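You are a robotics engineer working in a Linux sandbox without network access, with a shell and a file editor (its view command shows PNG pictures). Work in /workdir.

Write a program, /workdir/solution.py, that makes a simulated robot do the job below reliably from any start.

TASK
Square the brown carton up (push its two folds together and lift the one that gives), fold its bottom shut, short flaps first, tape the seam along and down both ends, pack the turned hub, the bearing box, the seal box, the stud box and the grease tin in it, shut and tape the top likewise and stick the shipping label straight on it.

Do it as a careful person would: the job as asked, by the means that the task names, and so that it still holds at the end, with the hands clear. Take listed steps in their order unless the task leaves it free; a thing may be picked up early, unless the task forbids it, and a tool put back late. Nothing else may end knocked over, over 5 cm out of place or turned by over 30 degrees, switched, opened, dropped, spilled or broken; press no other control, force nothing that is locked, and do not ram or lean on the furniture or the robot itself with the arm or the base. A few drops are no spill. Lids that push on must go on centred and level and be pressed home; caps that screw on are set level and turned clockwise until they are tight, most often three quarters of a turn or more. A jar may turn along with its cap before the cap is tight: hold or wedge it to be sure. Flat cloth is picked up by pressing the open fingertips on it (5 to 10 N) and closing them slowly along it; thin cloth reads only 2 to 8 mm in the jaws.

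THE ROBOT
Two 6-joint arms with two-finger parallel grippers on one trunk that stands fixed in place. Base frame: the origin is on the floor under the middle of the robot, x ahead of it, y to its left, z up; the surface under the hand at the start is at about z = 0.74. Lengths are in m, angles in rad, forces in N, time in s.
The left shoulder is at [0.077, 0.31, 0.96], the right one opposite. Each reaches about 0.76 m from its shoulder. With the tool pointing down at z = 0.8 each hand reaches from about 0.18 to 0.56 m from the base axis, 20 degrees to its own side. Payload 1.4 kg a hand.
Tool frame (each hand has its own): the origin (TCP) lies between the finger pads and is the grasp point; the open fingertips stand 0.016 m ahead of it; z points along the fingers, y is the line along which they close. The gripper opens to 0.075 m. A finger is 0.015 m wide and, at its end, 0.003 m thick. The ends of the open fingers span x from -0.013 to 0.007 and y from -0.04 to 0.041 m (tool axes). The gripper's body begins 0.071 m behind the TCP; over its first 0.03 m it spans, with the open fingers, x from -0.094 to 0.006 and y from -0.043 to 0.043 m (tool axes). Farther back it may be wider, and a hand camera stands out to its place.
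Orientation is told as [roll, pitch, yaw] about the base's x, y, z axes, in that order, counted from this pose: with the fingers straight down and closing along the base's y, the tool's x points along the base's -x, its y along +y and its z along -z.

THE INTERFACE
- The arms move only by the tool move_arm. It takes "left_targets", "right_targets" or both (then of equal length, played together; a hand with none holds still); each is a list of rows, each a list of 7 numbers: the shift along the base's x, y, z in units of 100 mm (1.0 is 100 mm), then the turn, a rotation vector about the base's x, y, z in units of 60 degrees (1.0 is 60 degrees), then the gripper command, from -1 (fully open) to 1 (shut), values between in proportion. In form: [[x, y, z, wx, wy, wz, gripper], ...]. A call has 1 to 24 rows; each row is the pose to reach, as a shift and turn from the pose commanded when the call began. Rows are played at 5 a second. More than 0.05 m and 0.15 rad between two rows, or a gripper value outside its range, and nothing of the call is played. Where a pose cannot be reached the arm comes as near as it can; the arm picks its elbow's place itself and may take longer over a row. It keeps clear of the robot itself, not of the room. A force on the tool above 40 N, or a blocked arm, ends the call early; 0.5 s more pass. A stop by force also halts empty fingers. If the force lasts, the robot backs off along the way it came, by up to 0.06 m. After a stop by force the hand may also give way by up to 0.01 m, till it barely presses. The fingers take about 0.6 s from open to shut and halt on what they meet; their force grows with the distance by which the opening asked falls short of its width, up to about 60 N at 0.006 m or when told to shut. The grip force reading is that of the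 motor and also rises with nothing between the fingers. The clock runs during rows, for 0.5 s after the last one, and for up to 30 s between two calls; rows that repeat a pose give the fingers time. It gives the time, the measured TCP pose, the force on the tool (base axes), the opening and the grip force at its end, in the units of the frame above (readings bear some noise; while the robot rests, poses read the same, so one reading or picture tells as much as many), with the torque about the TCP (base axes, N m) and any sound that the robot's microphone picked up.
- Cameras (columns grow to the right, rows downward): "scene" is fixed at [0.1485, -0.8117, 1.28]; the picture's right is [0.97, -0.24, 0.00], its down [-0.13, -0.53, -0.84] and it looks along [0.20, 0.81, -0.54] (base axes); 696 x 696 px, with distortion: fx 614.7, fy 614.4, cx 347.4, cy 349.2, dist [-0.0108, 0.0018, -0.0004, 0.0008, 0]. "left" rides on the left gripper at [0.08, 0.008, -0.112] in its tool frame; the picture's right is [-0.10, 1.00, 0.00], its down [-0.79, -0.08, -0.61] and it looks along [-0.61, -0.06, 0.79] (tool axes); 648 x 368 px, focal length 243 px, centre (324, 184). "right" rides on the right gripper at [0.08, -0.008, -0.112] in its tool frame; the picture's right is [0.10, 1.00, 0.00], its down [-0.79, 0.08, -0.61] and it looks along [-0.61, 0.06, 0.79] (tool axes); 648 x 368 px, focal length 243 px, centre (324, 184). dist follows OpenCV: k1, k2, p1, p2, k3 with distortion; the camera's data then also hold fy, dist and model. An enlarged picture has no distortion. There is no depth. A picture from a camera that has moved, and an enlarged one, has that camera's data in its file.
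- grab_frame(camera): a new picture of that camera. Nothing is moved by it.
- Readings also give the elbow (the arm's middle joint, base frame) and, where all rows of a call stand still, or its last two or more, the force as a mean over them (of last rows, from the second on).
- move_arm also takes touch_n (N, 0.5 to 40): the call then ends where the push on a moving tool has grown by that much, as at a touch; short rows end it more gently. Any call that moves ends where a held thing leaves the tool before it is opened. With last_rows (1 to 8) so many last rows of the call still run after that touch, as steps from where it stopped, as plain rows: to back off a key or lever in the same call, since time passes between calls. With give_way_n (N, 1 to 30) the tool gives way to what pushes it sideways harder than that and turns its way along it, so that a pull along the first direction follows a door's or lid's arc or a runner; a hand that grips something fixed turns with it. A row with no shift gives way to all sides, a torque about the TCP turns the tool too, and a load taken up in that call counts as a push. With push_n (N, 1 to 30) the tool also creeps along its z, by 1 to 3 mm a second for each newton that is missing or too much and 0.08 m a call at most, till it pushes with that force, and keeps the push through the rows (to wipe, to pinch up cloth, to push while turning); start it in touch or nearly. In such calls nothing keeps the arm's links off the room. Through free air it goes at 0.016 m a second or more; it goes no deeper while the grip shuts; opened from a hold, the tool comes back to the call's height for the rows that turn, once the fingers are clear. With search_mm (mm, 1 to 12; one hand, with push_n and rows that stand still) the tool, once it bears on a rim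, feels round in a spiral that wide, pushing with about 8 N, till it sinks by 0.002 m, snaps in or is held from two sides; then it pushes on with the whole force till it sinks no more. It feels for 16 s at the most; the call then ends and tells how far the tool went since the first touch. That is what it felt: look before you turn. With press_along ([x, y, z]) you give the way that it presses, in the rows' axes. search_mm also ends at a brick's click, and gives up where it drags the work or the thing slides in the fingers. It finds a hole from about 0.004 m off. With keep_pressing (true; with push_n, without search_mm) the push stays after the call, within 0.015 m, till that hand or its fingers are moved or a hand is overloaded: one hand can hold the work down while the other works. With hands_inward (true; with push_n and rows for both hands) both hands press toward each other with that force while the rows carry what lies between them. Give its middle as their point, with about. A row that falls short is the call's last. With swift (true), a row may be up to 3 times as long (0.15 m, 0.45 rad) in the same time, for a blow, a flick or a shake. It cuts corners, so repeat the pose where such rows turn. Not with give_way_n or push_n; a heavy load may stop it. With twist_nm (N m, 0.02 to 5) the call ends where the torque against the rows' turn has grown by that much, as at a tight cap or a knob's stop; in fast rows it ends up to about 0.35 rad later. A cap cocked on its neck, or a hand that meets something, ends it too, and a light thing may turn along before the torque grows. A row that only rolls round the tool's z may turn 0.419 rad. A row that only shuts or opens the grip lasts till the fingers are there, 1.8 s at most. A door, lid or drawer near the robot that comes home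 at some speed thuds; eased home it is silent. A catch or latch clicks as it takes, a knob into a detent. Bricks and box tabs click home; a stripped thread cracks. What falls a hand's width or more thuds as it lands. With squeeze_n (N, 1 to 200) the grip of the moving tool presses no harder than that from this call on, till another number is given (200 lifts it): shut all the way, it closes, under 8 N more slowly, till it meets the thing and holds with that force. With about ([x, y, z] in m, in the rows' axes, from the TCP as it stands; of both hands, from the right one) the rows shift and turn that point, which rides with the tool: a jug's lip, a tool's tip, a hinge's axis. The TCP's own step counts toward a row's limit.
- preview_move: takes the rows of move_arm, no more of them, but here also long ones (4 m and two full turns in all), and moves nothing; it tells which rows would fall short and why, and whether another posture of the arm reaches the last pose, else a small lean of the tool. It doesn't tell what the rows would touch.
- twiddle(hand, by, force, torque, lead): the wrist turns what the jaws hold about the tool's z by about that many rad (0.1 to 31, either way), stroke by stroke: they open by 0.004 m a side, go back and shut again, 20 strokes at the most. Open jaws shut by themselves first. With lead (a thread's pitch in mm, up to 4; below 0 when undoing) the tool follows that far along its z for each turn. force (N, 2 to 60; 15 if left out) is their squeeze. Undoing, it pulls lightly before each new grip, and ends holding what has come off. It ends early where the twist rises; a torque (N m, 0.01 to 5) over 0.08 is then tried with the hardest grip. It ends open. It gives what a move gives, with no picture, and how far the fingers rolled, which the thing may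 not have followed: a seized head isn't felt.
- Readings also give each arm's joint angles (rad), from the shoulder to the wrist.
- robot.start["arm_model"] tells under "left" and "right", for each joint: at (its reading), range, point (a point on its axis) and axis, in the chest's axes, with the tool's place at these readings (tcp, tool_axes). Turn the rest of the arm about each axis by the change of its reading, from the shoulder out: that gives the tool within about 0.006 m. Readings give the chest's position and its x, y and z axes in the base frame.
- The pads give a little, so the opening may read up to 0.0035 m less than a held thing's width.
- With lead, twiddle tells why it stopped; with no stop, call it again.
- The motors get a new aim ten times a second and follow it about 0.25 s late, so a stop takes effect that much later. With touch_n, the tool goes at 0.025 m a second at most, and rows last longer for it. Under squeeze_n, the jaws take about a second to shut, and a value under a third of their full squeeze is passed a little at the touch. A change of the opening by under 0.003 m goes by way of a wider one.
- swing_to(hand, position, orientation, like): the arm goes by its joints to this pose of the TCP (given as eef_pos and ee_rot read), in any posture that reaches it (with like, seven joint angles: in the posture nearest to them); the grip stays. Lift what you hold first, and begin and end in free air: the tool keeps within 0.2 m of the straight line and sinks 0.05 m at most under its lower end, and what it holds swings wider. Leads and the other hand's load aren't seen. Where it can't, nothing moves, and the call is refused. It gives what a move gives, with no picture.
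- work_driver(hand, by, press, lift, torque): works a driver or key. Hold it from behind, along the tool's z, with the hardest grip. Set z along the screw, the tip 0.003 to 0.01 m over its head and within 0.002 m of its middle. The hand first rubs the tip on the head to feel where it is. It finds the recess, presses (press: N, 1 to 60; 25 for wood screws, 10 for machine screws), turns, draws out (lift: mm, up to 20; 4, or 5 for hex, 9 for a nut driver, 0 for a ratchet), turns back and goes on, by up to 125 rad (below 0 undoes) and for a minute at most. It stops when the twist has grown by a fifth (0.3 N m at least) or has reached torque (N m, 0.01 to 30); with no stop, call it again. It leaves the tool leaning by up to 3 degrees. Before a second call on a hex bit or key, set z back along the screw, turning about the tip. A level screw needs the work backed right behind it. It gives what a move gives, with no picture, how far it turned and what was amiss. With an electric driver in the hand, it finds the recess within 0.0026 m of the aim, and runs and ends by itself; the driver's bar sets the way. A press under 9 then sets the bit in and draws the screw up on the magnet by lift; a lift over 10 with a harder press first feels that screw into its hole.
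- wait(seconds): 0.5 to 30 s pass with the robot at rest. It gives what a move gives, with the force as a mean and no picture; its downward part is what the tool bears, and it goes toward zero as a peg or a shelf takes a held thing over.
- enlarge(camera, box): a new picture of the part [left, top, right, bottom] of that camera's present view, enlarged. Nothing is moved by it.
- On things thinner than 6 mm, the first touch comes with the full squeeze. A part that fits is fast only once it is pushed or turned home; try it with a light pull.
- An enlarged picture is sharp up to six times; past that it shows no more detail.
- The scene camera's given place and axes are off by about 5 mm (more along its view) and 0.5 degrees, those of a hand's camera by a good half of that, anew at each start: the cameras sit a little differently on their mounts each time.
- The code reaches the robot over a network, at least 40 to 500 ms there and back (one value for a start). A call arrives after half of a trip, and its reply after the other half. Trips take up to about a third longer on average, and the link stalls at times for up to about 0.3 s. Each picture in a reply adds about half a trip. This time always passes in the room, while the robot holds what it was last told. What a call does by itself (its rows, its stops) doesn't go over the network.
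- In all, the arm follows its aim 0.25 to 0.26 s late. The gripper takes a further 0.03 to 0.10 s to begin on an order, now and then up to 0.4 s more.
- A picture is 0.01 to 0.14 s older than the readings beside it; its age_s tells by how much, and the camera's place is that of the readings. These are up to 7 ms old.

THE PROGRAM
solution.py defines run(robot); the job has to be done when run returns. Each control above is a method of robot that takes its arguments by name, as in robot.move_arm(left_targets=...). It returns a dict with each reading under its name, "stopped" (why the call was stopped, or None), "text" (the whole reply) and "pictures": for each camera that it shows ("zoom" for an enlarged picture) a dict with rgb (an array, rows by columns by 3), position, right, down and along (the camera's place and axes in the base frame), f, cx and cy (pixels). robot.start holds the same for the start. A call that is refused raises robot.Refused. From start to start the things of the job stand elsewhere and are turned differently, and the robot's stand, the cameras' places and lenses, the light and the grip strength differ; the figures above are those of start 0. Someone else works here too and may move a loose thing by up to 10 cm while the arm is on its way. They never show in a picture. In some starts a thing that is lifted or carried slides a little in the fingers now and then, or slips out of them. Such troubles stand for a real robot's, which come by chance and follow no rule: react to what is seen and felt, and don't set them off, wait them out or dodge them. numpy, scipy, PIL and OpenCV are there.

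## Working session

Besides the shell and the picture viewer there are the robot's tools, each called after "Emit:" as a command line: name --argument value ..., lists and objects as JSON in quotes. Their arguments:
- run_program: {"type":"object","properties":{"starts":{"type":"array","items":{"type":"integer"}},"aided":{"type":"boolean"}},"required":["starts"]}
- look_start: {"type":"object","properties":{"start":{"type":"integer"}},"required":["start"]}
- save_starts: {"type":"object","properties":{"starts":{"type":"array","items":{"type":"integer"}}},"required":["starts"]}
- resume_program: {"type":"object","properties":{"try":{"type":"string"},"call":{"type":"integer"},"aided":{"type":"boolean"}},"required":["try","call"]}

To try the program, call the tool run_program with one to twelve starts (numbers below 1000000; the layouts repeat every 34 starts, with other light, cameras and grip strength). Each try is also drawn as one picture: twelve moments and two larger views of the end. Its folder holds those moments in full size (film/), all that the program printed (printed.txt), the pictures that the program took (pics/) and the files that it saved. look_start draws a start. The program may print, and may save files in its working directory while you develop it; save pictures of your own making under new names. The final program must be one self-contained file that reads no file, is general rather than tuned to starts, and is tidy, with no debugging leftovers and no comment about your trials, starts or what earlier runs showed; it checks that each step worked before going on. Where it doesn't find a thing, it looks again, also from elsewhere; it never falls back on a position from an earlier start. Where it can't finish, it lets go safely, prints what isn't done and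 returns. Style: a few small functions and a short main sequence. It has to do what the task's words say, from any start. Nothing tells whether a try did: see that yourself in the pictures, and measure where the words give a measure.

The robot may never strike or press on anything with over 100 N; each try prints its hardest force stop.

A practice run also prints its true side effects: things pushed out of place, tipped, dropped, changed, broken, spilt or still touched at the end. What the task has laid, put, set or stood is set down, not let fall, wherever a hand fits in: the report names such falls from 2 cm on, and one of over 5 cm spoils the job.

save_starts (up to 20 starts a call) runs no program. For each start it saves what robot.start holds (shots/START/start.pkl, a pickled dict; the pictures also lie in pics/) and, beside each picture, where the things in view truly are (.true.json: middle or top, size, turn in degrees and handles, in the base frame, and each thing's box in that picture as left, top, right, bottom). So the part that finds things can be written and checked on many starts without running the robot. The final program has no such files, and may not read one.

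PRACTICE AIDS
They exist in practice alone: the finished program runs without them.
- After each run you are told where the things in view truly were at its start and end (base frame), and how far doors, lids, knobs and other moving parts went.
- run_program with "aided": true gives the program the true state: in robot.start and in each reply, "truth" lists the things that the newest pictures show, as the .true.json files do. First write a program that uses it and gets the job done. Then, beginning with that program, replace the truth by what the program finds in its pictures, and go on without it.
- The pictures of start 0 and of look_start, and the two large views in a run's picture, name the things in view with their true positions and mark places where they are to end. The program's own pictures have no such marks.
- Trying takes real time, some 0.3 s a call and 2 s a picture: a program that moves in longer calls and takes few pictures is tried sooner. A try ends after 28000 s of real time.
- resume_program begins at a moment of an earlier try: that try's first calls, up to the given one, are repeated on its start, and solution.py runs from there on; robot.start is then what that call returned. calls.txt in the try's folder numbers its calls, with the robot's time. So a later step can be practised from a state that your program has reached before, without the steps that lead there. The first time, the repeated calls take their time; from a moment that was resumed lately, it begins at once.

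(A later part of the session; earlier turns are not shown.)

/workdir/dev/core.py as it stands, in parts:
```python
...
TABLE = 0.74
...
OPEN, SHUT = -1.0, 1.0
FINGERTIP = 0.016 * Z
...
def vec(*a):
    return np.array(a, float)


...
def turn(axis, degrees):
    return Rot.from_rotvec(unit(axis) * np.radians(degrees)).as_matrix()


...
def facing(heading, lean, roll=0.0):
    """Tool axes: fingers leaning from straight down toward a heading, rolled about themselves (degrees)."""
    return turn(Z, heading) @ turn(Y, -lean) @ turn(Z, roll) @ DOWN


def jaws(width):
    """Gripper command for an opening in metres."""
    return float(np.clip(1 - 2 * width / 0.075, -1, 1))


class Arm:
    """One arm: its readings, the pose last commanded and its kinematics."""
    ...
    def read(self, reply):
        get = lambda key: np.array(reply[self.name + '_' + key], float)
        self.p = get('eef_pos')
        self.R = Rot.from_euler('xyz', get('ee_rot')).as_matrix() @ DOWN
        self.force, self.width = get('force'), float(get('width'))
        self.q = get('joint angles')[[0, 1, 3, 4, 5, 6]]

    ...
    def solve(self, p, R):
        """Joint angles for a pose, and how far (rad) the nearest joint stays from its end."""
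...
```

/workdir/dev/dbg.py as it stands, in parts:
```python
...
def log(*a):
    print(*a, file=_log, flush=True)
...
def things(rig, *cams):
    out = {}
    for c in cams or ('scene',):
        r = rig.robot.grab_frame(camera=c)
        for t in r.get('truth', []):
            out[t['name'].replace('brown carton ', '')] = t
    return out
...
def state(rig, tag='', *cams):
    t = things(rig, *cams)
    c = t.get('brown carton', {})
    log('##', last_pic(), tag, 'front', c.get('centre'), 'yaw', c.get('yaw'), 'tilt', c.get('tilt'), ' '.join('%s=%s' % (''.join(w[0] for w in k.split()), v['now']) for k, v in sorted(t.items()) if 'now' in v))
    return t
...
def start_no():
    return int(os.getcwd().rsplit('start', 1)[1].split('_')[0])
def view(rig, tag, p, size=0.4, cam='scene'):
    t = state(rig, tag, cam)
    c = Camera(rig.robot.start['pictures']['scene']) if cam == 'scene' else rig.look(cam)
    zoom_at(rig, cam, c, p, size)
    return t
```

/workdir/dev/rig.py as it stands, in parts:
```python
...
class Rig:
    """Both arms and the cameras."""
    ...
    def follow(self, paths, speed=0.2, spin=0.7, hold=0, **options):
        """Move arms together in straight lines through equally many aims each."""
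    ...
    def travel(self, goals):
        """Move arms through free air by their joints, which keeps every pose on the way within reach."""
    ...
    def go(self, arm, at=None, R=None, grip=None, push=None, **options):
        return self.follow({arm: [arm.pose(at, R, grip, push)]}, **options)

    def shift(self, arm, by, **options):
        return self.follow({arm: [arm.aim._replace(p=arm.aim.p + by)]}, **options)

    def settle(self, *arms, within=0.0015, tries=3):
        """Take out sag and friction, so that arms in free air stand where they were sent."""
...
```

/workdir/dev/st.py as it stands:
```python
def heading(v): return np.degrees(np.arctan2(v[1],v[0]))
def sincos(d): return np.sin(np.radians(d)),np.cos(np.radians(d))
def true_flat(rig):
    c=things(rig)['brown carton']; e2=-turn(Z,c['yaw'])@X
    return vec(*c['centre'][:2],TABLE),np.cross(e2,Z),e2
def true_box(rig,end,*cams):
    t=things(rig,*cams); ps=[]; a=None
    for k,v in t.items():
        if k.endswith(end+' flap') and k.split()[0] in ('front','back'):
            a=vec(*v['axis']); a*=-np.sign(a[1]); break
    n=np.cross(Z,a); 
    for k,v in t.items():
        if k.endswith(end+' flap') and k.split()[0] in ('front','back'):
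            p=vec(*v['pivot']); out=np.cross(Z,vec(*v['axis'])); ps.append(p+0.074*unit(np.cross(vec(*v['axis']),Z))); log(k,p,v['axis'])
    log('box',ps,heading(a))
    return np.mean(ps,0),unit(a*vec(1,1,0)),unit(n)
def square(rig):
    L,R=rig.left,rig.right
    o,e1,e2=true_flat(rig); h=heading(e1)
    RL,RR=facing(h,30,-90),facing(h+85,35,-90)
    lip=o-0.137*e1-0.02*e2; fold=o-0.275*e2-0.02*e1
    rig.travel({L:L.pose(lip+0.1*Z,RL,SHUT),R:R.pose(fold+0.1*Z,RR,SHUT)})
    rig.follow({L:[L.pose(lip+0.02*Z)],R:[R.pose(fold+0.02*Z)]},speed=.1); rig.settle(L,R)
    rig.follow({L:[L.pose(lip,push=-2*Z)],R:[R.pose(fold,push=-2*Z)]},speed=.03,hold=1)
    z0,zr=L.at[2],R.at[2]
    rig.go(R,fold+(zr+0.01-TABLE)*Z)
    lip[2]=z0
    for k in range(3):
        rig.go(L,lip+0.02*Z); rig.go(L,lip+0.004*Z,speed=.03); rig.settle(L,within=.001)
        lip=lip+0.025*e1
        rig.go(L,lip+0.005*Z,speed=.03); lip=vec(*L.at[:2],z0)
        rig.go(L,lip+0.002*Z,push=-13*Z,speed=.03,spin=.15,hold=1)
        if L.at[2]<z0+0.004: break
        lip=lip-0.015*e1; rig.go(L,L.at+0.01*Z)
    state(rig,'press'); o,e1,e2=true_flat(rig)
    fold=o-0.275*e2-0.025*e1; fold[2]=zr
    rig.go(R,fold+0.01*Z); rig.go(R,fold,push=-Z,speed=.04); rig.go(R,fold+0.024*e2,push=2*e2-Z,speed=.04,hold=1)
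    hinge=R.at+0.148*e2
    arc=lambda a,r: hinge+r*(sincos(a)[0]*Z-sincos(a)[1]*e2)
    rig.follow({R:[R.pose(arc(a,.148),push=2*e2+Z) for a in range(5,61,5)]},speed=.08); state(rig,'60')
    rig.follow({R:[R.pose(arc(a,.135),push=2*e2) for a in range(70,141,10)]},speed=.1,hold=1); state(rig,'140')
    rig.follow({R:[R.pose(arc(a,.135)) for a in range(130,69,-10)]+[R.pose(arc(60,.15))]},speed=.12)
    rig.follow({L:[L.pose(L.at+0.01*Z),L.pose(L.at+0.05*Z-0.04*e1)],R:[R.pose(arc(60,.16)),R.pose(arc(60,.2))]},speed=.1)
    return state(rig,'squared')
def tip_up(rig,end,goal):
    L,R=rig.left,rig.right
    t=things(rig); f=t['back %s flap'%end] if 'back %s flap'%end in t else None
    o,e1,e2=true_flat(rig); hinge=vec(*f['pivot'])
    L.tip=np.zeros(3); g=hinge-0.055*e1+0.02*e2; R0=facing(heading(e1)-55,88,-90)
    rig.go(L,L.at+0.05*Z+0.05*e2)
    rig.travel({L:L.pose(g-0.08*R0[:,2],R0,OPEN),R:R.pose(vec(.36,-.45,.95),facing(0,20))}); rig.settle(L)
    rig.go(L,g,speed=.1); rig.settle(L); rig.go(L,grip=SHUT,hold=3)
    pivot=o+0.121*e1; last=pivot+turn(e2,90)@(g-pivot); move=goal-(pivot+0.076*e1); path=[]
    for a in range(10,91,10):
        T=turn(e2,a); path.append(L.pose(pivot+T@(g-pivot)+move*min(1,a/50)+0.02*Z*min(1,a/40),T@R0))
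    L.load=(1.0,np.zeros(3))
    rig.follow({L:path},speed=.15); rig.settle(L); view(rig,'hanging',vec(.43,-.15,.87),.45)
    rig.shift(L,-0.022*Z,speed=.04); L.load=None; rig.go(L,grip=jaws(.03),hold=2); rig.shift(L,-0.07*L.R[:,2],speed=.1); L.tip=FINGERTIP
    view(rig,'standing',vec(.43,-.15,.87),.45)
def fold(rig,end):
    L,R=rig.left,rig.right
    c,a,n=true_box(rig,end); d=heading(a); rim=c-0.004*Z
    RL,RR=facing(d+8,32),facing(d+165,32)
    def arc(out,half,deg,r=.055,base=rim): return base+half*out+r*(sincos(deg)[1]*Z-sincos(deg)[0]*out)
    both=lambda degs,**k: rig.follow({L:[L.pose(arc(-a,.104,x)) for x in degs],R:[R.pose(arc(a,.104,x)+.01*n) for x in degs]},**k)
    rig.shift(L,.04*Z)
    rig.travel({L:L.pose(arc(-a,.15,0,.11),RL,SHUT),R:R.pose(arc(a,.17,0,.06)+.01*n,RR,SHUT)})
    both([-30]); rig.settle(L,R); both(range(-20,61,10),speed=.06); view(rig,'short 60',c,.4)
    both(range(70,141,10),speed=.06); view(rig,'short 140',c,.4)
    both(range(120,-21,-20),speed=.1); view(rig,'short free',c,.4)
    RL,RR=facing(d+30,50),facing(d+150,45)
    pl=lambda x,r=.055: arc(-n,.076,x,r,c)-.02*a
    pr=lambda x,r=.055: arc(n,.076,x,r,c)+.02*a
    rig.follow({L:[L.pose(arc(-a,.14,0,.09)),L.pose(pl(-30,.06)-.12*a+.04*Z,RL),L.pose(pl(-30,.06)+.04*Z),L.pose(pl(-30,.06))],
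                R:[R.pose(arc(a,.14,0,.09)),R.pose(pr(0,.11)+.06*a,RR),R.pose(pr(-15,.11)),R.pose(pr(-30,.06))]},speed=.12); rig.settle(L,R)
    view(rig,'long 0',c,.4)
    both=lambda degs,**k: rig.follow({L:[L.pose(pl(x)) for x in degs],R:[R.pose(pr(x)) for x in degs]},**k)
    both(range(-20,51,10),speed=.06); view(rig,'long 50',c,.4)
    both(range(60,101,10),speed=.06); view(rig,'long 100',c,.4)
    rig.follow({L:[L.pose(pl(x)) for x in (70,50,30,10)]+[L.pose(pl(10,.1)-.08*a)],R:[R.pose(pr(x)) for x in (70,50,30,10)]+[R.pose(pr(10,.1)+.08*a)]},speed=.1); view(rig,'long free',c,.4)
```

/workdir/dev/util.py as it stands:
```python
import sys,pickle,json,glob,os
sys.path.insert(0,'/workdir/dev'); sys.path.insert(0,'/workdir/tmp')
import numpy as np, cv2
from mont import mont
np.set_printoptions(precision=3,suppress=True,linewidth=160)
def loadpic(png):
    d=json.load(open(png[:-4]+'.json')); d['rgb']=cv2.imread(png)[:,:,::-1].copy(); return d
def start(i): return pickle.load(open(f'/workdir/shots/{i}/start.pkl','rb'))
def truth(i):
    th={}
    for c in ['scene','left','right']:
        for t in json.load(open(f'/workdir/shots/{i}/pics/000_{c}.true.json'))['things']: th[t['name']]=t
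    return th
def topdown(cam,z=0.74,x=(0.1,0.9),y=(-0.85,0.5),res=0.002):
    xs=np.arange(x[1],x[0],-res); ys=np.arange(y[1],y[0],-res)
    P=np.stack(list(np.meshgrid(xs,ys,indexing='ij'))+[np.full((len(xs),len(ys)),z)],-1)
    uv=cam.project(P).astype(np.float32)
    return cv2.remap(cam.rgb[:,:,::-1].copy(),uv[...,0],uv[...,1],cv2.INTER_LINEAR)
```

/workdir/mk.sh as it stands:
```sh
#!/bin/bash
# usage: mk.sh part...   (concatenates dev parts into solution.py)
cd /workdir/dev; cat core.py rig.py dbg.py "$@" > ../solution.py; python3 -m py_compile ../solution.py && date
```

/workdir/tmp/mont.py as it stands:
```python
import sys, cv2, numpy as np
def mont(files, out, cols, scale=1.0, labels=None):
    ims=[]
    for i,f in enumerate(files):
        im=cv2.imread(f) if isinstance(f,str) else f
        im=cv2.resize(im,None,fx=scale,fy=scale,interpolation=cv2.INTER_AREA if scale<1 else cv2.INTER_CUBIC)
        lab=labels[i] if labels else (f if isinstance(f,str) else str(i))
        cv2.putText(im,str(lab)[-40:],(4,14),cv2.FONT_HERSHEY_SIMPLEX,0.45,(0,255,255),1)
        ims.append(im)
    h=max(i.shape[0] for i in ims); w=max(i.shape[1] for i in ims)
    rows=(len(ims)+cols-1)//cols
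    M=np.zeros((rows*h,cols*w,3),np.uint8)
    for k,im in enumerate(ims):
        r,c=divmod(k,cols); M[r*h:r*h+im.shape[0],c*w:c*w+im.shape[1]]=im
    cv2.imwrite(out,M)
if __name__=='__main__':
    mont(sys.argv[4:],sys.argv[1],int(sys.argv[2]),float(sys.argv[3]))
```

View /workdir/tmp/m7.png

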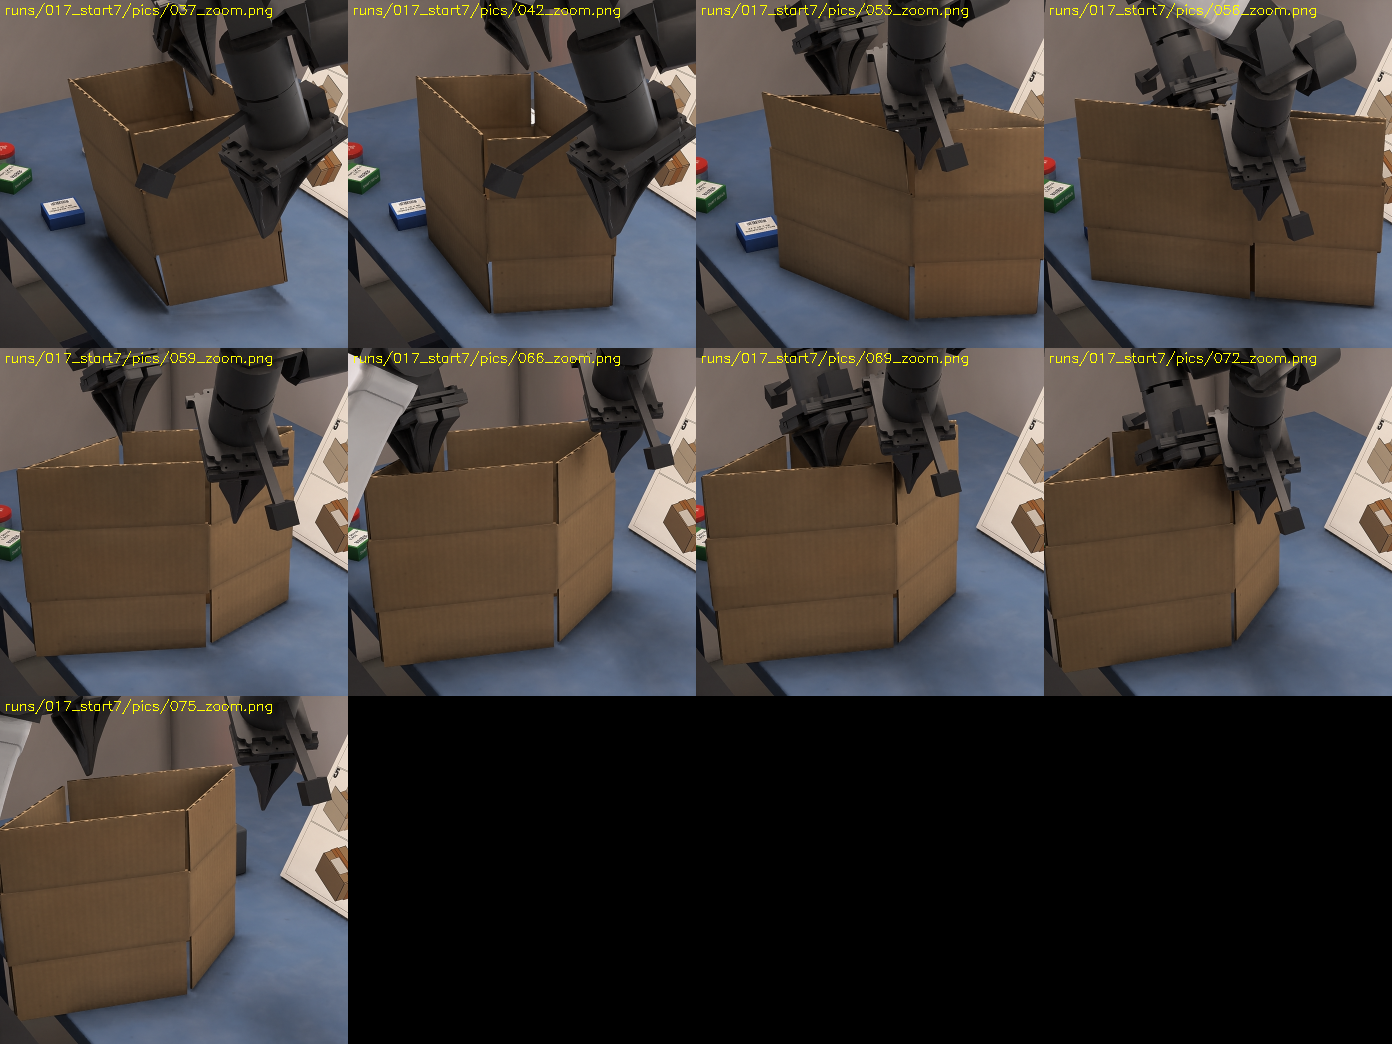

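```bash
cd /workdir; for d in runs/014_start7 runs/014_start41 runs/015_start7 runs/015_start41 runs/017_start41; do echo $d; grep -B1 "##" $d/trace.txt | grep -v "^--" | awk '/^##/{print t, $0} !/^##/{t=$2}' | sed 's/front \[.*tilt/tilt/' | cut -c1-150 | head -11; done; sed -n 20,42p runs/017_start41/trace.txt | cut -c1-130
```

```text
runs/014_start7
t14 ## 010 press tilt 0 bbf=0.0 bw=178.0 fbf=-0.1 lbf=0.2 lw=2.0 rbf=-0.0 rw=2.0
t24 ## 019 65 tilt 0 bbf=0.1 btf=0.1 bw=177.6 fbf=-0.1 lbf=0.2 lw=2.4 rbf=0.1 rw=2.4
t27 ## 021 105 tilt 0 bbf=0.1 btf=0.1 bw=177.6 fbf=-0.1 lbf=0.2 lw=2.4 rbf=0.1 rw=2.4
t29 ## 023 back tilt 0 bbf=0.1 btf=0.1 bw=177.6 fbf=-0.1 lbf=0.2 lw=2.4 rbf=0.1 rw=2.4
t31 ## 025 free tilt 0 bbf=0.1 bw=177.6 fbf=-0.1 lbf=0.2 lw=2.4 rbf=0.1 rtf=-0.0 rw=2.4
t31 ## 028 free 10s tilt 0 bbf=0.1 bw=177.6 fbf=-0.1 lbf=0.2 lw=2.4 rbf=0.1 rtf=-0.0 rw=2.4
runs/014_start41
t16 ## 010 press tilt 0 bbf=0.0 bw=178.0 fbf=-0.1 lbf=0.2 lw=2.0 rbf=-0.0 rw=2.0
t26 ## 017 65 tilt 0 bbf=0.0 btf=0.0 bw=112.5 fbf=-0.1 lbf=0.2 rbf=-0.0 rtf=-0.0 rw=67.5
t30 ## 019 125 tilt 0 bbf=-0.0 btf=0.0 bw=54.8 fbf=-0.1 lbf=3.4 rbf=-0.0 rtf=-0.0 rw=125.2
t34 ## 021 back tilt 0 bbf=-0.0 bw=111.4 fbf=-0.1 lbf=1.4 lw=68.6 rbf=-0.0 rtf=-0.0 rw=68.6
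t36 ## 023 free tilt 0 bbf=-0.0 bw=115.0 fbf=-0.1 lbf=1.4 lw=65.0 rbf=-0.0 rtf=-0.0 rw=65.0
t36 ## 026 free 10s tilt 0 bbf=-0.0 bw=115.0 fbf=-0.1 lbf=1.4 lw=65.0 rbf=-0.0 rtf=-0.0 rw=65.0
runs/015_start7
t14 ## 010 press tilt 0 bbf=0.0 bw=178.0 fbf=-0.1 lbf=0.3 lw=2.0 rbf=-0.0 rw=2.0
t22 ## 017 65 tilt 16 bbf=2.6 btf=0.0 bw=165.4 fbf=0.9 lbf=0.1 lw=14.6 rbf=-1.5 rw=14.6
t25 ## 019 125 tilt 0 bbf=0.2 btf=0.0 bw=89.1 fbf=2.6 ftf=-0.0 rbf=-0.1 rtf=-0.0 rw=90.9
t45 ## 024 free tilt 0 bbf=0.2 bw=138.5 fbf=0.4 lbf=0.6 lw=41.5 rbf=-0.1 rtf=-0.0 rw=41.5
runs/015_start41
t16 ## 010 press tilt 0 bbf=0.0 bw=178.0 fbf=-0.1 lbf=0.1 lw=2.0 rbf=-0.0 rw=2.0
t26 ## 017 65 tilt 2 bbf=0.0 btf=0.0 bw=113.5 fbf=1.5 lbf=0.1 rbf=-0.0 rtf=-0.0 rw=66.5
t30 ## 019 140 tilt 0 bbf=-0.5 btf=-1.2 bw=45.0 fbf=-1.5 ftf=0.1 rbf=-0.0 rtf=-0.0 rw=135.0
t38 ## 024 free tilt 0 bbf=-0.6 bw=95.8 fbf=-0.1 lbf=1.4 lw=84.2 rbf=-0.0 rtf=-0.0 rw=84.2
t41 ## 026 hands off tilt 0 bbf=-1.1 btf=-1.2 bw=96.2 fbf=0.1 lbf=1.4 lw=83.8 rbf=-0.0 rw=83.8
t47 ## 032 pinch tilt 8 bbf=-7.9 btf=-1.1 bw=97.4 fbf=0.4 lbf=1.3 lw=82.6 rbf=-0.0 rw=82.6
t50 ## 035 50 tilt 62 bbf=-3.6 btf=-1.1 bw=115.3 fbf=0.4 lbf=1.3 lw=64.7 rbf=-0.0 rw=64.7
t53 ## 038 90 tilt 82 bbf=-0.6 btf=-1.1 bw=108.4 fbf=0.4 lbf=1.3 lw=71.6 rbf=-0.0 rtf=0.1 rw=71.6
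t63 ## 043 flap 45 tilt 73 bbf=-7.4 btf=-1.0 bw=129.5 fbf=0.4 lbf=1.3 lw=50.5 rbf=6.4 rtf=0.1 rw=50.5
t65 ## 045 free tilt 79 bbf=-1.9 btf=-1.0 bw=106.4 fbf=0.4 lbf=1.3 lw=73.6 rbf=1.5 rtf=0.1 rw=73.6
t70 ## 047 flap 90 tilt 69 bbf=-11.0 btf=-1.0 bw=125.4 fbf=0.4 lbf=1.3 lw=54.6 rbf=5.9 rtf=0.1 rw=54.6
runs/017_start41
t23 ## 018 press tilt 0 bbf=0.0 bw=178.0 fbf=-0.1 lbf=0.3 lw=2.0 rbf=-0.0 rw=2.0
t31 ## 025 60 tilt 0 bbf=0.0 bw=120.5 fbf=-0.1 lbf=0.3 lw=59.5 rbf=-0.0 rtf=-0.0 rw=59.5
t36 ## 027 140 tilt 0 bbf=-1.0 btf=0.0 bw=45.0 fbf=-0.2 ftf=0.2 rbf=-0.0 rtf=-0.0 rw=135.0
t41 ## 031 squared tilt 0 bbf=-1.0 bw=100.7 fbf=-0.1 lbf=1.3 lw=79.3 rbf=-0.0 rtf=-0.0 rw=79.3
t59 ## 042 hanging tilt 82 bbf=2.1 btf=0.0 bw=105.9 fbf=0.1 lbf=1.3 lw=74.1 rbf=-0.0 rw=74.1
t64 ## 048 standing tilt 90 bbf=1.5 bw=109.3 fbf=0.0 lbf=1.3 ltf=0.7 lw=70.7 rbf=-0.0 rw=70.7
t77 ## 060 short 60 tilt 90 bbf=-5.6 bw=139.9 fbf=-7.8 lbf=11.9 ltf=0.7 lw=40.1 rbf=9.3 rw=40.1
t80 ## 063 short 140 tilt 90 bbf=-6.3 bw=165.3 fbf=-8.2 lbf=5.1 lw=14.7 rbf=7.1 rtf=-0.0 rw=14.7
t84 ## 066 short free tilt 90 bbf=0.1 bw=132.0 fbf=0.6 ftf=-0.3 lbf=1.2 lw=48.0 rbf=1.2 rw=48.0
t92 ## 073 long 0 tilt 95 bbf=0.1 bw=125.1 fbf=0.6 lbf=1.2 ltf=0.7 lw=54.9 rbf=1.2 rw=54.9
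t95 ## 076 long 50 tilt 90 bbf=-1.5 bw=123.5 fbf=0.6 ftf=-0.3 lbf=2.5 lw=56.5 rbf=1.1 rw=56.5
R t28 at 422,-380,748 e -1,-4,-3 d 0,-1,0 F 0,-5,2 w0.0 
R t31 at 426,-306,873 e 0,0,-3 d 1,0,0 F 2,-3,0 w0.0 
## 025 60 front [0.461, -0.127, 0.742] yaw -92.0 tilt 0 bbf=0.0 bw=120.5 fbf=-0.1 lbf=0.3 lw=59.5 rbf=-0.0 rtf=-0.0 rw=59.5
R t36 at 434,-124,851 e -1,5,17 d 3,0,0 F 0,-5,7 w0.0 
## 027 140 front [0.461, -0.127, 0.742] yaw -92.0 tilt 0 bbf=-1.0 btf=0.0 bw=45.0 fbf=-0.2 ftf=0.2 rbf=-0.0 rtf=-0.0 rw=135.0
R t39 at 425,-307,876 e -1,1,-2 d 1,0,0 F -1,1,0 w0.0 
L t41 at 294,-142,789 e 1,1,-5 d 0,0,0 F 0,0,-1 w0.2 
R t41 at 423,-331,918 e -2,1,-2 d 1,0,0 F -2,2,-1 w0.0 
## 031 squared front [0.461, -0.127, 0.742] yaw -92.0 tilt 0 bbf=-1.0 bw=100.7 fbf=-0.1 lbf=1.3 lw=79.3 rbf=-0.0 rtf=-0.0 rw=79.3
L t44 at 286,-90,848 e -2,2,-5 d 1,0,0 F 1,-3,-1 w0.2 
L t50 at 317,-66,875 e 0,-2,-21 d 6,5,1 F 0,0,2 w75.0  left hand out of reach, approached as far as the arm can:row 24 (row 24: jo
R t50 at 360,-449,949 e 0,1,-1 d 0,1,0 F 0,-1,0 w0.0  left hand out of reach, approached as far as the arm can:row 24 (row 24: joi
L t52 at 360,-130,895 e 0,1,2 d 0,0,0 F -1,1,1 w75.0 
L t53 at 361,-130,893 e 0,1,0 d 0,0,0 F -2,2,1 w75.0 
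L t55 at 362,-138,910 e 2,-7,17 d -3,-2,-1 F 0,-1,1 w2.8 
L t59 at 479,-172,1029 e -37,-1,48 d -3,-15,0 F -3,2,0 w2.8  left hand out of reach, approached as far as the arm can:row 16 (row 
## 042 hanging front [0.348, -0.138, 0.865] yaw -97.0 tilt 82 bbf=2.1 btf=0.0 bw=105.9 fbf=0.1 lbf=1.3 lw=74.1 rbf=-0.0 rw=74.1
L t61 at 475,-169,994 e -4,3,-13 d 2,3,0 F 3,-2,1 w2.8 
L t62 at 474,-170,992 e -5,1,-15 d 2,3,0 F -1,1,-1 w29.6 
L t64 at 470,-114,1027 e -6,-1,-19 d 2,3,0 F 4,-2,1 w29.6 
## 048 standing front [0.342, -0.141, 0.861] yaw -91.0 tilt 90 bbf=1.5 bw=109.3 fbf=0.0 lbf=1.3 ltf=0.7 lw=70.7 rbf=-0.0 rw=70.7
back bottom flap [ 0.486 -0.193  0.907] [-0.02, -1.0, 0.0]
front bottom flap [ 0.342 -0.141  0.907] [0.02, 1.0, 0.0]
```

```bash
cd /workdir
cat > tmp/r3.py <<'E'
import sys; sys.path.insert(0,'/workdir/dev')
from util import *
exec(open('/workdir/dev/core.py').read())
L,R=Arm('left',start(7)),Arm('right',start(7))
for edge in (.22,.30,.37):
  o=vec(edge+.16,-.14,.74); res=[]
  for h in (-30,-45,-60,-75):
   for roll in (90,-90):
    for e in (0,.05):
     for yaw in (0,15,30):
      for xc in (.11,.14):
        g=o+vec(-.1,e-.02,.15); R0=facing(h,90,roll); piv=o+.121*X; goal=vec(edge+xc,-.14,.74); move=goal-(piv+.076*X)
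        ms=[L.solve(g-.07*R0[:,2],R0)[1]]
        for a in range(0,91,10):
            T=turn(Y,a); p=piv+T@(g-piv)+move*min(1,a/50)+.02*Z*min(1,a/40); Yw=turn(Z,yaw*a/90)
            ms.append(L.solve(goal+Yw@(p-goal),Yw@T@R0)[1])
        res.append((round(min(ms),2),h,roll,e,yaw,xc,int(np.argmin(ms))))
  print(edge); 
  for yaw in (0,15,30): print(sorted([r for r in res if r[4]==yaw])[::-1][:6])
E
python3 tmp/r3.py
```

```text
0.22
[(-0.13, -45, -90, 0, 0, 0.11, 0), (-0.18, -30, -90, 0.05, 0, 0.11, 10), (-0.18, -45, -90, 0, 0, 0.14, 10), (-0.28, -60, -90, 0, 0, 0.14, 0), (-0.28, -60, -90, 0, 0, 0.11, 0), (-0.32, -45, -90, 0.05, 0, 0.14, 0)]
[(-0.11, -30, -90, 0.05, 15, 0.14, 0), (-0.11, -30, -90, 0.05, 15, 0.11, 0), (-0.13, -45, -90, 0, 15, 0.14, 0), (-0.13, -45, -90, 0, 15, 0.11, 0), (-0.25, -30, -90, 0, 15, 0.11, 10), (-0.28, -60, -90, 0, 15, 0.14, 0)]
[(0.06, -30, -90, 0, 30, 0.11, 0), (-0.11, -30, -90, 0.05, 30, 0.14, 0), (-0.11, -30, -90, 0.05, 30, 0.11, 0), (-0.13, -45, -90, 0, 30, 0.14, 0), (-0.13, -45, -90, 0, 30, 0.11, 0), (-0.23, -30, -90, 0, 30, 0.14, 10)]
0.3
[(-0.17, -60, -90, 0, 0, 0.11, 0), (-0.17, -75, -90, 0, 0, 0.14, 0), (-0.17, -75, -90, 0, 0, 0.11, 0), (-0.25, -45, -90, 0.05, 0, 0.11, 10), (-0.25, -60, -90, 0, 0, 0.14, 10), (-0.28, -45, 90, 0, 0, 0.14, 9)]
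[(-0.17, -60, -90, 0, 15, 0.14, 0), (-0.17, -60, -90, 0, 15, 0.11, 0), (-0.17, -75, -90, 0, 15, 0.14, 0), (-0.17, -75, -90, 0, 15, 0.11, 0), (-0.2, -45, -90, 0, 15, 0.11, 10), (-0.25, -45, -90, 0.05, 15, 0.14, 0)]
[(-0.08, -30, -90, 0.05, 30, 0.11, 10), (-0.08, -45, -90, 0, 30, 0.11, 0), (-0.15, -45, -90, 0, 30, 0.14, 10), (-0.17, -60, -90, 0, 30, 0.14, 0), (-0.17, -60, -90, 0, 30, 0.11, 0), (-0.17, -75, -90, 0, 30, 0.14, 0)]
0.37
[(-0.11, -75, -90, 0.05, 0, 0.11, 0), (-0.16, -75, -90, 0, 0, 0.11, 10), (-0.2, -75, -90, 0.05, 0, 0.14, 10), (-0.26, -60, 90, 0.05, 0, 0.14, 10), (-0.29, -60, 90, 0.05, 0, 0.11, 10), (-0.31, -45, 90, 0.05, 0, 0.11, 10)]
[(-0.0, -75, -90, 0, 15, 0.14, 0), (-0.0, -75, -90, 0, 15, 0.11, 0), (-0.11, -75, -90, 0.05, 15, 0.14, 0), (-0.11, -75, -90, 0.05, 15, 0.11, 0), (-0.17, -60, -90, 0.05, 15, 0.14, 0), (-0.17, -60, -90, 0.05, 15, 0.11, 0)]
[(-0.0, -75, -90, 0, 30, 0.14, 0), (-0.0, -75, -90, 0, 30, 0.11, 0), (-0.04, -60, -90, 0, 30, 0.14, 0), (-0.04, -60, -90, 0, 30, 0.11, 0), (-0.11, -75, -90, 0.05, 30, 0.14, 0), (-0.11, -75, -90, 0.05, 30, 0.11, 0)]
```

```bash
cd /workdir; cat > tmp/r3.py <<'E'
import sys; sys.path.insert(0,'/workdir/dev')
from util import *
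exec(open('/workdir/dev/core.py').read())
L,R=Arm('left',start(7)),Arm('right',start(7))
import itertools
for t0,t1 in ((15,65),(20,60),(10,70)):
 tab={}
 for edge in (.22,.30,.37):
  for h,roll,e,yc in itertools.product((-20,-35,-50),(90,-90),(-.04,0,.04),(-.10,-.15)):
        o=vec(edge+.16,yc,.74)
        g=o+vec(-.105,e,.15); R0=facing(h,90,roll); piv=o+.121*X; goal=vec(edge+.115,yc,.74); move=goal-(piv+.076*X)
        Rs=turn(Y,t0)@R0
        ms=[L.solve(g-.05*X,Rs)[1]]
        for a in range(0,91,10):
            T=turn(Y,a); p=piv+T@(g-piv)+move*np.clip((a-t0)/(t1-t0),0,1)
            ms.append(L.solve(p,turn(Y,np.clip(a,t0,t1))@R0)[1])
        ms.append(L.solve(p+.04*Z,turn(Y,t1)@R0)[1])
        tab.setdefault((h,roll,e,yc),[]).append((round(min(ms),2),int(np.argmin(ms))))
 print(t0,t1)
 for k,v in sorted(tab.items(),key=lambda kv:-min(kv[1])[0])[:5]: print('  ',k,v)
E
python3 tmp/r3.py
```

```text
15 65
   (-50, -90, 0, -0.1) [(0.2, 0), (0.22, 0), (0.19, 11)]
   (-50, -90, 0.04, -0.1) [(0.08, 0), (0.11, 0), (0.2, 0)]
   (-50, -90, 0.04, -0.15) [(0.23, 0), (0.25, 0), (0.06, 11)]
   (-35, -90, 0.04, -0.1) [(0.36, 1), (0.35, 0), (-0.19, 11)]
   (-50, 90, 0.04, -0.1) [(-0.22, 8), (-0.12, 8), (-0.05, 8)]
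20 60
   (-50, -90, 0.04, -0.15) [(0.36, 1), (0.37, 0), (0.36, 11)]
   (-50, -90, 0, -0.1) [(0.34, 1), (0.35, 0), (0.41, 0)]
   (-35, -90, 0.04, -0.1) [(0.53, 0), (0.52, 0), (0.27, 11)]
   (-50, -90, 0.04, -0.1) [(0.23, 1), (0.25, 0), (0.33, 0)]
   (-50, -90, -0.04, -0.1) [(0.44, 1), (0.45, 0), (-0.01, 11)]
10 70
   (-50, -90, 0.04, -0.1) [(-0.07, 0), (-0.03, 0), (0.07, 0)]
   (-50, -90, 0, -0.1) [(0.06, 0), (0.09, 0), (-0.2, 11)]
   (-50, -90, 0.04, -0.15) [(0.09, 0), (0.12, 0), (-0.24, 11)]
   (-35, 90, 0.04, -0.1) [(-0.27, 8), (-0.14, 8), (-0.06, 8)]
   (-50, 90, 0.04, -0.1) [(-0.32, 0), (-0.15, 8), (-0.08, 8)]
```

```bash
cd /workdir; python3 - <<'E'
s=open('dev/st.py').read()
a=s.index('def true_box'); b=s.index('def square')
s=s[:a]+'''def true_box(rig,end,*cams):
    t=things(rig,*cams); c=t['brown carton']; a=turn(Z,c['yaw'])@X; a*=-np.sign(a[1]); n=np.cross(Z,a)
    th=[v['now'] if 'back' not in k else 180-v['now'] for k,v in t.items() if k.endswith('wall')]
    th=th[0] if th else 90
    log('box',c['centre'],c['yaw'],th)
    return vec(*c['centre'])+0.0735*(sincos(th)[0]*n+sincos(th)[1]*a)+0.046*Z,a,n,th
'''+s[b:]
s=s.replace("def square(rig):","def square(rig,dwell):").replace("state(rig,'140')","state(rig,'140'); rig.robot.wait(seconds=dwell)")
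s=s.replace("range(130,69,-10)]+[R.pose(arc(60,.15))]},speed=.12)","range(130,69,-10)]+[R.pose(arc(60,.15))]},speed=.08)")
a=s.index('def tip_up'); b=s.index('    RL,RR=facing(d+30,50)')
s=s[:a]+'''def tip_up(rig,end,goal):
    L,R=rig.left,rig.right
    o,e1,e2=true_flat(rig)
    L.tip=np.zeros(3); g=o-0.103*e1+0.005*e2+0.149*Z; R0=facing(heading(e1)-50,90,-90)
    rig.go(L,L.at+0.05*Z+0.05*e2)
    rig.travel({L:L.pose(g-0.06*e1+.02*e2,turn(e2,20)@R0,jaws(.05)),R:R.pose(vec(.36,-.45,.95),facing(0,20))}); rig.settle(L)
    rig.go(L,g,speed=.1)
    pivot=o+0.121*e1; move=goal-(pivot+0.075*e1)
    def pose(a,lift=0,grip=None): return L.pose(pivot+turn(e2,a)@(g-pivot)+move*np.clip((a-20)/40,0,1)+lift*Z,turn(e2,np.clip(a,20,62))@R0,grip)
    rig.follow({L:[pose(0,0,jaws(.025)),pose(10),pose(20)]},speed=.1); rig.settle(L); rig.go(L,grip=SHUT,hold=3); view(rig,'pinch',vec(.43,-.15,.87),.45)
    rig.follow({L:[pose(30,.01),pose(40,.015),pose(50,.015),pose(62,.015)]},speed=.15); rig.settle(L); view(rig,'hanging',vec(.43,-.15,.87),.45)
    rig.follow({L:[pose(62),pose(62,0,jaws(.012)),pose(70,0,jaws(.02)),pose(80,0,jaws(.03)),pose(90,0,jaws(.04))]},speed=.05); view(rig,'standing',vec(.43,-.15,.87),.45)
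    rig.shift(L,0.05*Z,speed=.1); L.tip=FINGERTIP
def fold(rig,end):
    L,R=rig.left,rig.right
    c,a,n,th=true_box(rig,end); d=heading(a); rim=c-0.004*Z
    near=c-0.0735*(sincos(th)[0]*n+sincos(th)[1]*a)
    g=near-0.04*a+0.045*Z
    def arc(out,half,deg,r=.055,base=rim): return base+half*out+r*(sincos(deg)[1]*Z-sincos(deg)[0]*out)
    rim=near+0.0735*n-0.004*Z; c=rim+0.004*Z
    RL,RR=facing(d+8,32),facing(d+165,30)
    rig.travel({L:L.pose(g+0.06*Z-.02*a,facing(d,55),jaws(.05)),R:R.pose(arc(a,.18,0,.05),RR,SHUT)}); rig.settle(L,R)
    rig.go(L,g,speed=.08); rig.go(L,grip=SHUT,hold=3); state(rig,'held')
    one=lambda arm,out,degs,**k: rig.follow({arm:[arm.pose(arc(out,.104,x)) for x in degs]},**k)
    one(R,a,range(-40,31,10),speed=.05); view(rig,'short 30',c,.4)
    one(R,a,range(40,71,10),speed=.05); state(rig,'short 70')
    one(R,a,range(80,141,10),speed=.06); view(rig,'short 140',c,.4); rig.robot.wait(seconds=3)
    one(R,a,(120,100,80,60),speed=.08); state(rig,'short free')
    rig.go(L,grip=jaws(.03),hold=1); rig.shift(L,.06*Z-.03*a)
    rig.follow({L:[L.pose(arc(-a,.16,0,.1),RL,SHUT),L.pose(arc(-a,.104,-30))],R:[R.pose(arc(a,.098,0,.02)),R.pose(arc(a,.098,0,.002),push=-5*Z)]},speed=.1); rig.settle(L)
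    one(L,-a,range(-20,61,10),speed=.06); view(rig,'left 60',c,.4)
    one(L,-a,range(70,141,10),speed=.06); state(rig,'left 140'); rig.robot.wait(seconds=3)
    one(L,-a,(120,100,80,60),speed=.08); rig.go(R,arc(a,.1,0,.03)); view(rig,'short free',c,.4)
    c,a,n,th=true_box(rig,end)
'''+s[b:]
s=s.replace("view(rig,'long 100',c,.4)","view(rig,'long 100',c,.4); rig.robot.wait(seconds=3)")
open('dev/st.py','w').write(s)
E
cat > dev/e.py <<'E'
def run(robot):
    rig=Rig(robot)
    t=square(rig,[20,4][start_no()//34])
    if t.get('right wall',{}).get('now',0)<50: return
    tip_up(rig,'bottom',vec(.43,-.15,TABLE))
    fold(rig,'bottom')
E
./mk.sh st.py e.py
```

```text
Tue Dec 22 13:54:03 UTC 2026
```

Emit:
run_program --starts '[7,41]' --aided true

```text
start 7: the program ran to its end; ended at 139 s after 98 calls; force stops 0; side effects: none; picture: runs/018_start7/film.png
truly, at the start (base frame, m): brown carton middle [0.45, -0.125, 0.742], turned -90.0 degrees; turned hub middle [0.49, 0.199, 0.755], turned 74.0 degrees; brown carton inside top [0.41, -0.125, 0.818], turned -90.0 degrees; bearing box middle [0.346, 0.024, 0.75], turned 169.0 degrees; seal box middle [0.321, 0.172, 0.751], turned 34.0 degrees; stud box middle [0.478, 0.04, 0.754], turned -144.0 degrees; grease tin middle [0.338, 0.253, 0.753], turned -25.0 degrees; shipping label middle [0.568, 0.11, 0.815], turned -90.0 degrees; brown carton left bottom flap middle [0.37, -0.095, 0.748], turned to 0.0 degrees (shut 90.0, open 0.0); brown carton front bottom flap middle [0.366, -0.125, 0.742], turned to 0.0 degrees (shut 90.0, open 0.0); brown carton left wall middle [0.45, -0.095, 0.748], turned to 2.0 degrees (shut 90.0, open 0.0); brown carton back bottom flap middle [0.366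, -0.275, 0.751], turned to 0.0 degrees (shut 90.0, open 0.0); brown carton right bottom flap middle [0.37, -0.305, 0.744], turned to -0.0 degrees (shut 90.0, open 0.0); brown carton back wall middle [0.45, -0.275, 0.751], turned to 178.0 degrees (shut 90.0, open 0.0); brown carton left top flap middle [0.53, -0.095, 0.748], turned to 0.0 degrees (shut 90.0, open 0.0); brown carton front top flap middle [0.534, -0.125, 0.742], turned to 0.0 degrees (shut 90.0, open 0.0)
truly, at the end (base frame, m): brown carton middle [0.419, -0.08, 0.861], turned -143.0 degrees; turned hub middle [0.49, 0.199, 0.755], turned 74.0 degrees; bearing box middle [0.345, 0.028, 0.75], turned 171.0 degrees; seal box middle [0.321, 0.172, 0.751], turned 34.0 degrees; stud box middle [0.478, 0.046, 0.754], turned -148.0 degrees; grease tin middle [0.338, 0.253, 0.753], turned -25.0 degrees; shipping label middle [0.568, 0.11, 0.815], turned -90.0 degrees; brown carton front bottom flap middle [0.42, -0.081, 0.945], turned to 1.4 degrees (shut 90.0, open 0.0); brown carton back bottom flap middle [0.509, -0.204, 0.945], turned to 1.4 degrees (shut 90.0, open 0.0); brown carton right bottom flap middle [0.385, -0.203, 0.941], turned to 10.2 degrees (shut 90.0, open 0.0); brown carton left bottom flap middle [0.531, -0.092, 0.934], turned to 37.4 degrees (shut 90.0, open 0.0); brown carton back wall middle [0.51, -0.204, 0.861], turned to 91.2 degrees (shut 90.0, open 0.0); brown carton right wall middle [0.38, -0.207, 0.861], turned to 88.8 degrees (shut 90.0, open 0.0); brown carton left wall middle [0.55, -0.078, 0.861], turned to 88.8 degrees (shut 90.0, open 0.0); brown carton front top flap middle [0.42, -0.081, 0.778], turned to 1.4 degrees (shut 90.0, open 0.0); brown carton back top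 flap middle [0.509, -0.203, 0.778], turned to 3.3 degrees (shut 90.0, open 0.0)
truly, parts that move: brown carton left bottom flap turns from 90 (shut) to 0 (open) degrees: 0 at the start, 0 to 67.8 on the way, 37.4 at the end; brown carton front bottom flap turns from 90 (shut) to 0 (open) degrees: 0 at the start, -2.6 to 2.2 on the way, 1.4 at the end; brown carton left wall turns from 90 (shut) to 0 (open) degrees: 2 at the start, 2 to 104 on the way, 88.8 at the end; brown carton back bottom flap turns from 90 (shut) to 0 (open) degrees: 0 at the start, -5.2 to 1.5 on the way, 1.4 at the end; brown carton right bottom flap turns from 90 (shut) to 0 (open) degrees: -0 at the start, -0 to 22.7 on the way, 10.2 at the end; brown carton back wall turns from 90 (shut) to 0 (open) degrees: 178 at the start, 45 to 178 on the way, 91.2 at the end; brown carton left top flap turns from 90 (shut) to 0 (open) degrees: 0 at the start, 0 to 1.3 on the way, 1.3 at the end; brown carton front top flap turns from 90 (shut) to 0 (open) degrees: 0 at the start, -2.5 to 1.5 on the way, 1.4 at the end

start 41: the program ran to its end; ended at 151 s after 98 calls; force stops 0; side effects: none; picture: runs/018_start41/film.png
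truly, at the start (base frame, m): brown carton middle [0.45, -0.125, 0.742], turned -90.0 degrees; turned hub middle [0.49, 0.199, 0.755], turned 74.0 degrees; brown carton inside top [0.41, -0.125, 0.818], turned -90.0 degrees; bearing box middle [0.346, 0.024, 0.75], turned 169.0 degrees; seal box middle [0.321, 0.172, 0.751], turned 34.0 degrees; stud box middle [0.478, 0.04, 0.754], turned -144.0 degrees; grease tin middle [0.338, 0.253, 0.753], turned -25.0 degrees; shipping label middle [0.568, 0.11, 0.815], turned -90.0 degrees; brown carton left bottom flap middle [0.37, -0.095, 0.748], turned to 0.0 degrees (shut 90.0, open 0.0); brown carton front bottom flap middle [0.366, -0.125, 0.742], turned to 0.0 degrees (shut 90.0, open 0.0); brown carton back bottom flap middle [0.366, -0.275, 0.751], turned to 0.0 degrees (shut 90.0, open 0.0); brown carton left wall middle [0.45, -0.095, 0.748], turned to 2.0 degrees (shut 90.0, open 0.0); brown carton right bottom flap middle [0.37, -0.305, 0.744], turned to -0.0 degrees (shut 90.0, open 0.0); brown carton back wall middle [0.45, -0.275, 0.751], turned to 178.0 degrees (shut 90.0, open 0.0); brown carton right wall middle [0.45, -0.305, 0.744], turned to 2.0 degrees (shut 90.0, open 0.0); brown carton left top flap middle [0.53, -0.095, 0.748], turned to 0.0 degrees (shut 90.0, open 0.0)
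truly, at the end (base frame, m): brown carton middle [0.387, -0.106, 0.861], turned -131.0 degrees; turned hub middle [0.49, 0.199, 0.755], turned 74.0 degrees; brown carton inside top [0.445, -0.156, 0.901], turned -131.0 degrees; bearing box middle [0.345, 0.028, 0.75], turned 171.0 degrees; seal box middle [0.321, 0.172, 0.751], turned 34.0 degrees; stud box middle [0.479, 0.046, 0.754], turned -147.0 degrees; grease tin middle [0.338, 0.253, 0.753], turned -25.0 degrees; shipping label middle [0.568, 0.11, 0.815], turned -90.0 degrees; brown carton front bottom flap middle [0.388, -0.107, 0.945], turned to 1.5 degrees (shut 90.0, open 0.0); brown carton back bottom flap middle [0.503, -0.206, 0.945], turned to 1.5 degrees (shut 90.0, open 0.0); brown carton right bottom flap middle [0.38, -0.232, 0.941], turned to 9.9 degrees (shut 90.0, open 0.0); brown carton left bottom flap middle [0.501, -0.093, 0.934], turned to 36.7 degrees (shut 90.0, open 0.0); brown carton back wall middle [0.503, -0.206, 0.861], turned to 89.9 degrees (shut 90.0, open 0.0); brown carton left wall middle [0.516, -0.076, 0.861], turned to 90.1 degrees (shut 90.0, open 0.0); brown carton right wall middle [0.375, -0.237, 0.861], turned to 90.1 degrees (shut 90.0, open 0.0); brown carton front top flap middle [0.385, -0.104, 0.778], turned to -3.8 degrees (shut 90.0, open 0.0)
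truly, parts that move: brown carton left bottom flap turns from 90 (shut) to 0 (open) degrees: 0 at the start, 0 to 66.1 on the way, 36.7 at the end; brown carton front bottom flap turns from 90 (shut) to 0 (open) degrees: 0 at the start, -3.1 to 2.4 on the way, 1.5 at the end; brown carton back bottom flap turns from 90 (shut) to 0 (open) degrees: 0 at the start, -5.8 to 1.8 on the way, 1.5 at the end; brown carton left wall turns from 90 (shut) to 0 (open) degrees: 2 at the start, 2 to 105 on the way, 90.1 at the end; brown carton right bottom flap turns from 90 (shut) to 0 (open) degrees: -0 at the start, -0 to 22.3 on the way, 9.9 at the end; brown carton back wall turns from 90 (shut) to 0 (open) degrees: 178 at the start, 45 to 178 on the way, 89.9 at the end; brown carton right wall turns from 90 (shut) to 0 (open) degrees: 2 at the start, 2 to 135 on the way, 90.1 at the end; brown carton left top flap turns from 90 (shut) to 0 (open) degrees: 0 at the start, 0 to 1.4 on the way, 1.4 at the end
```

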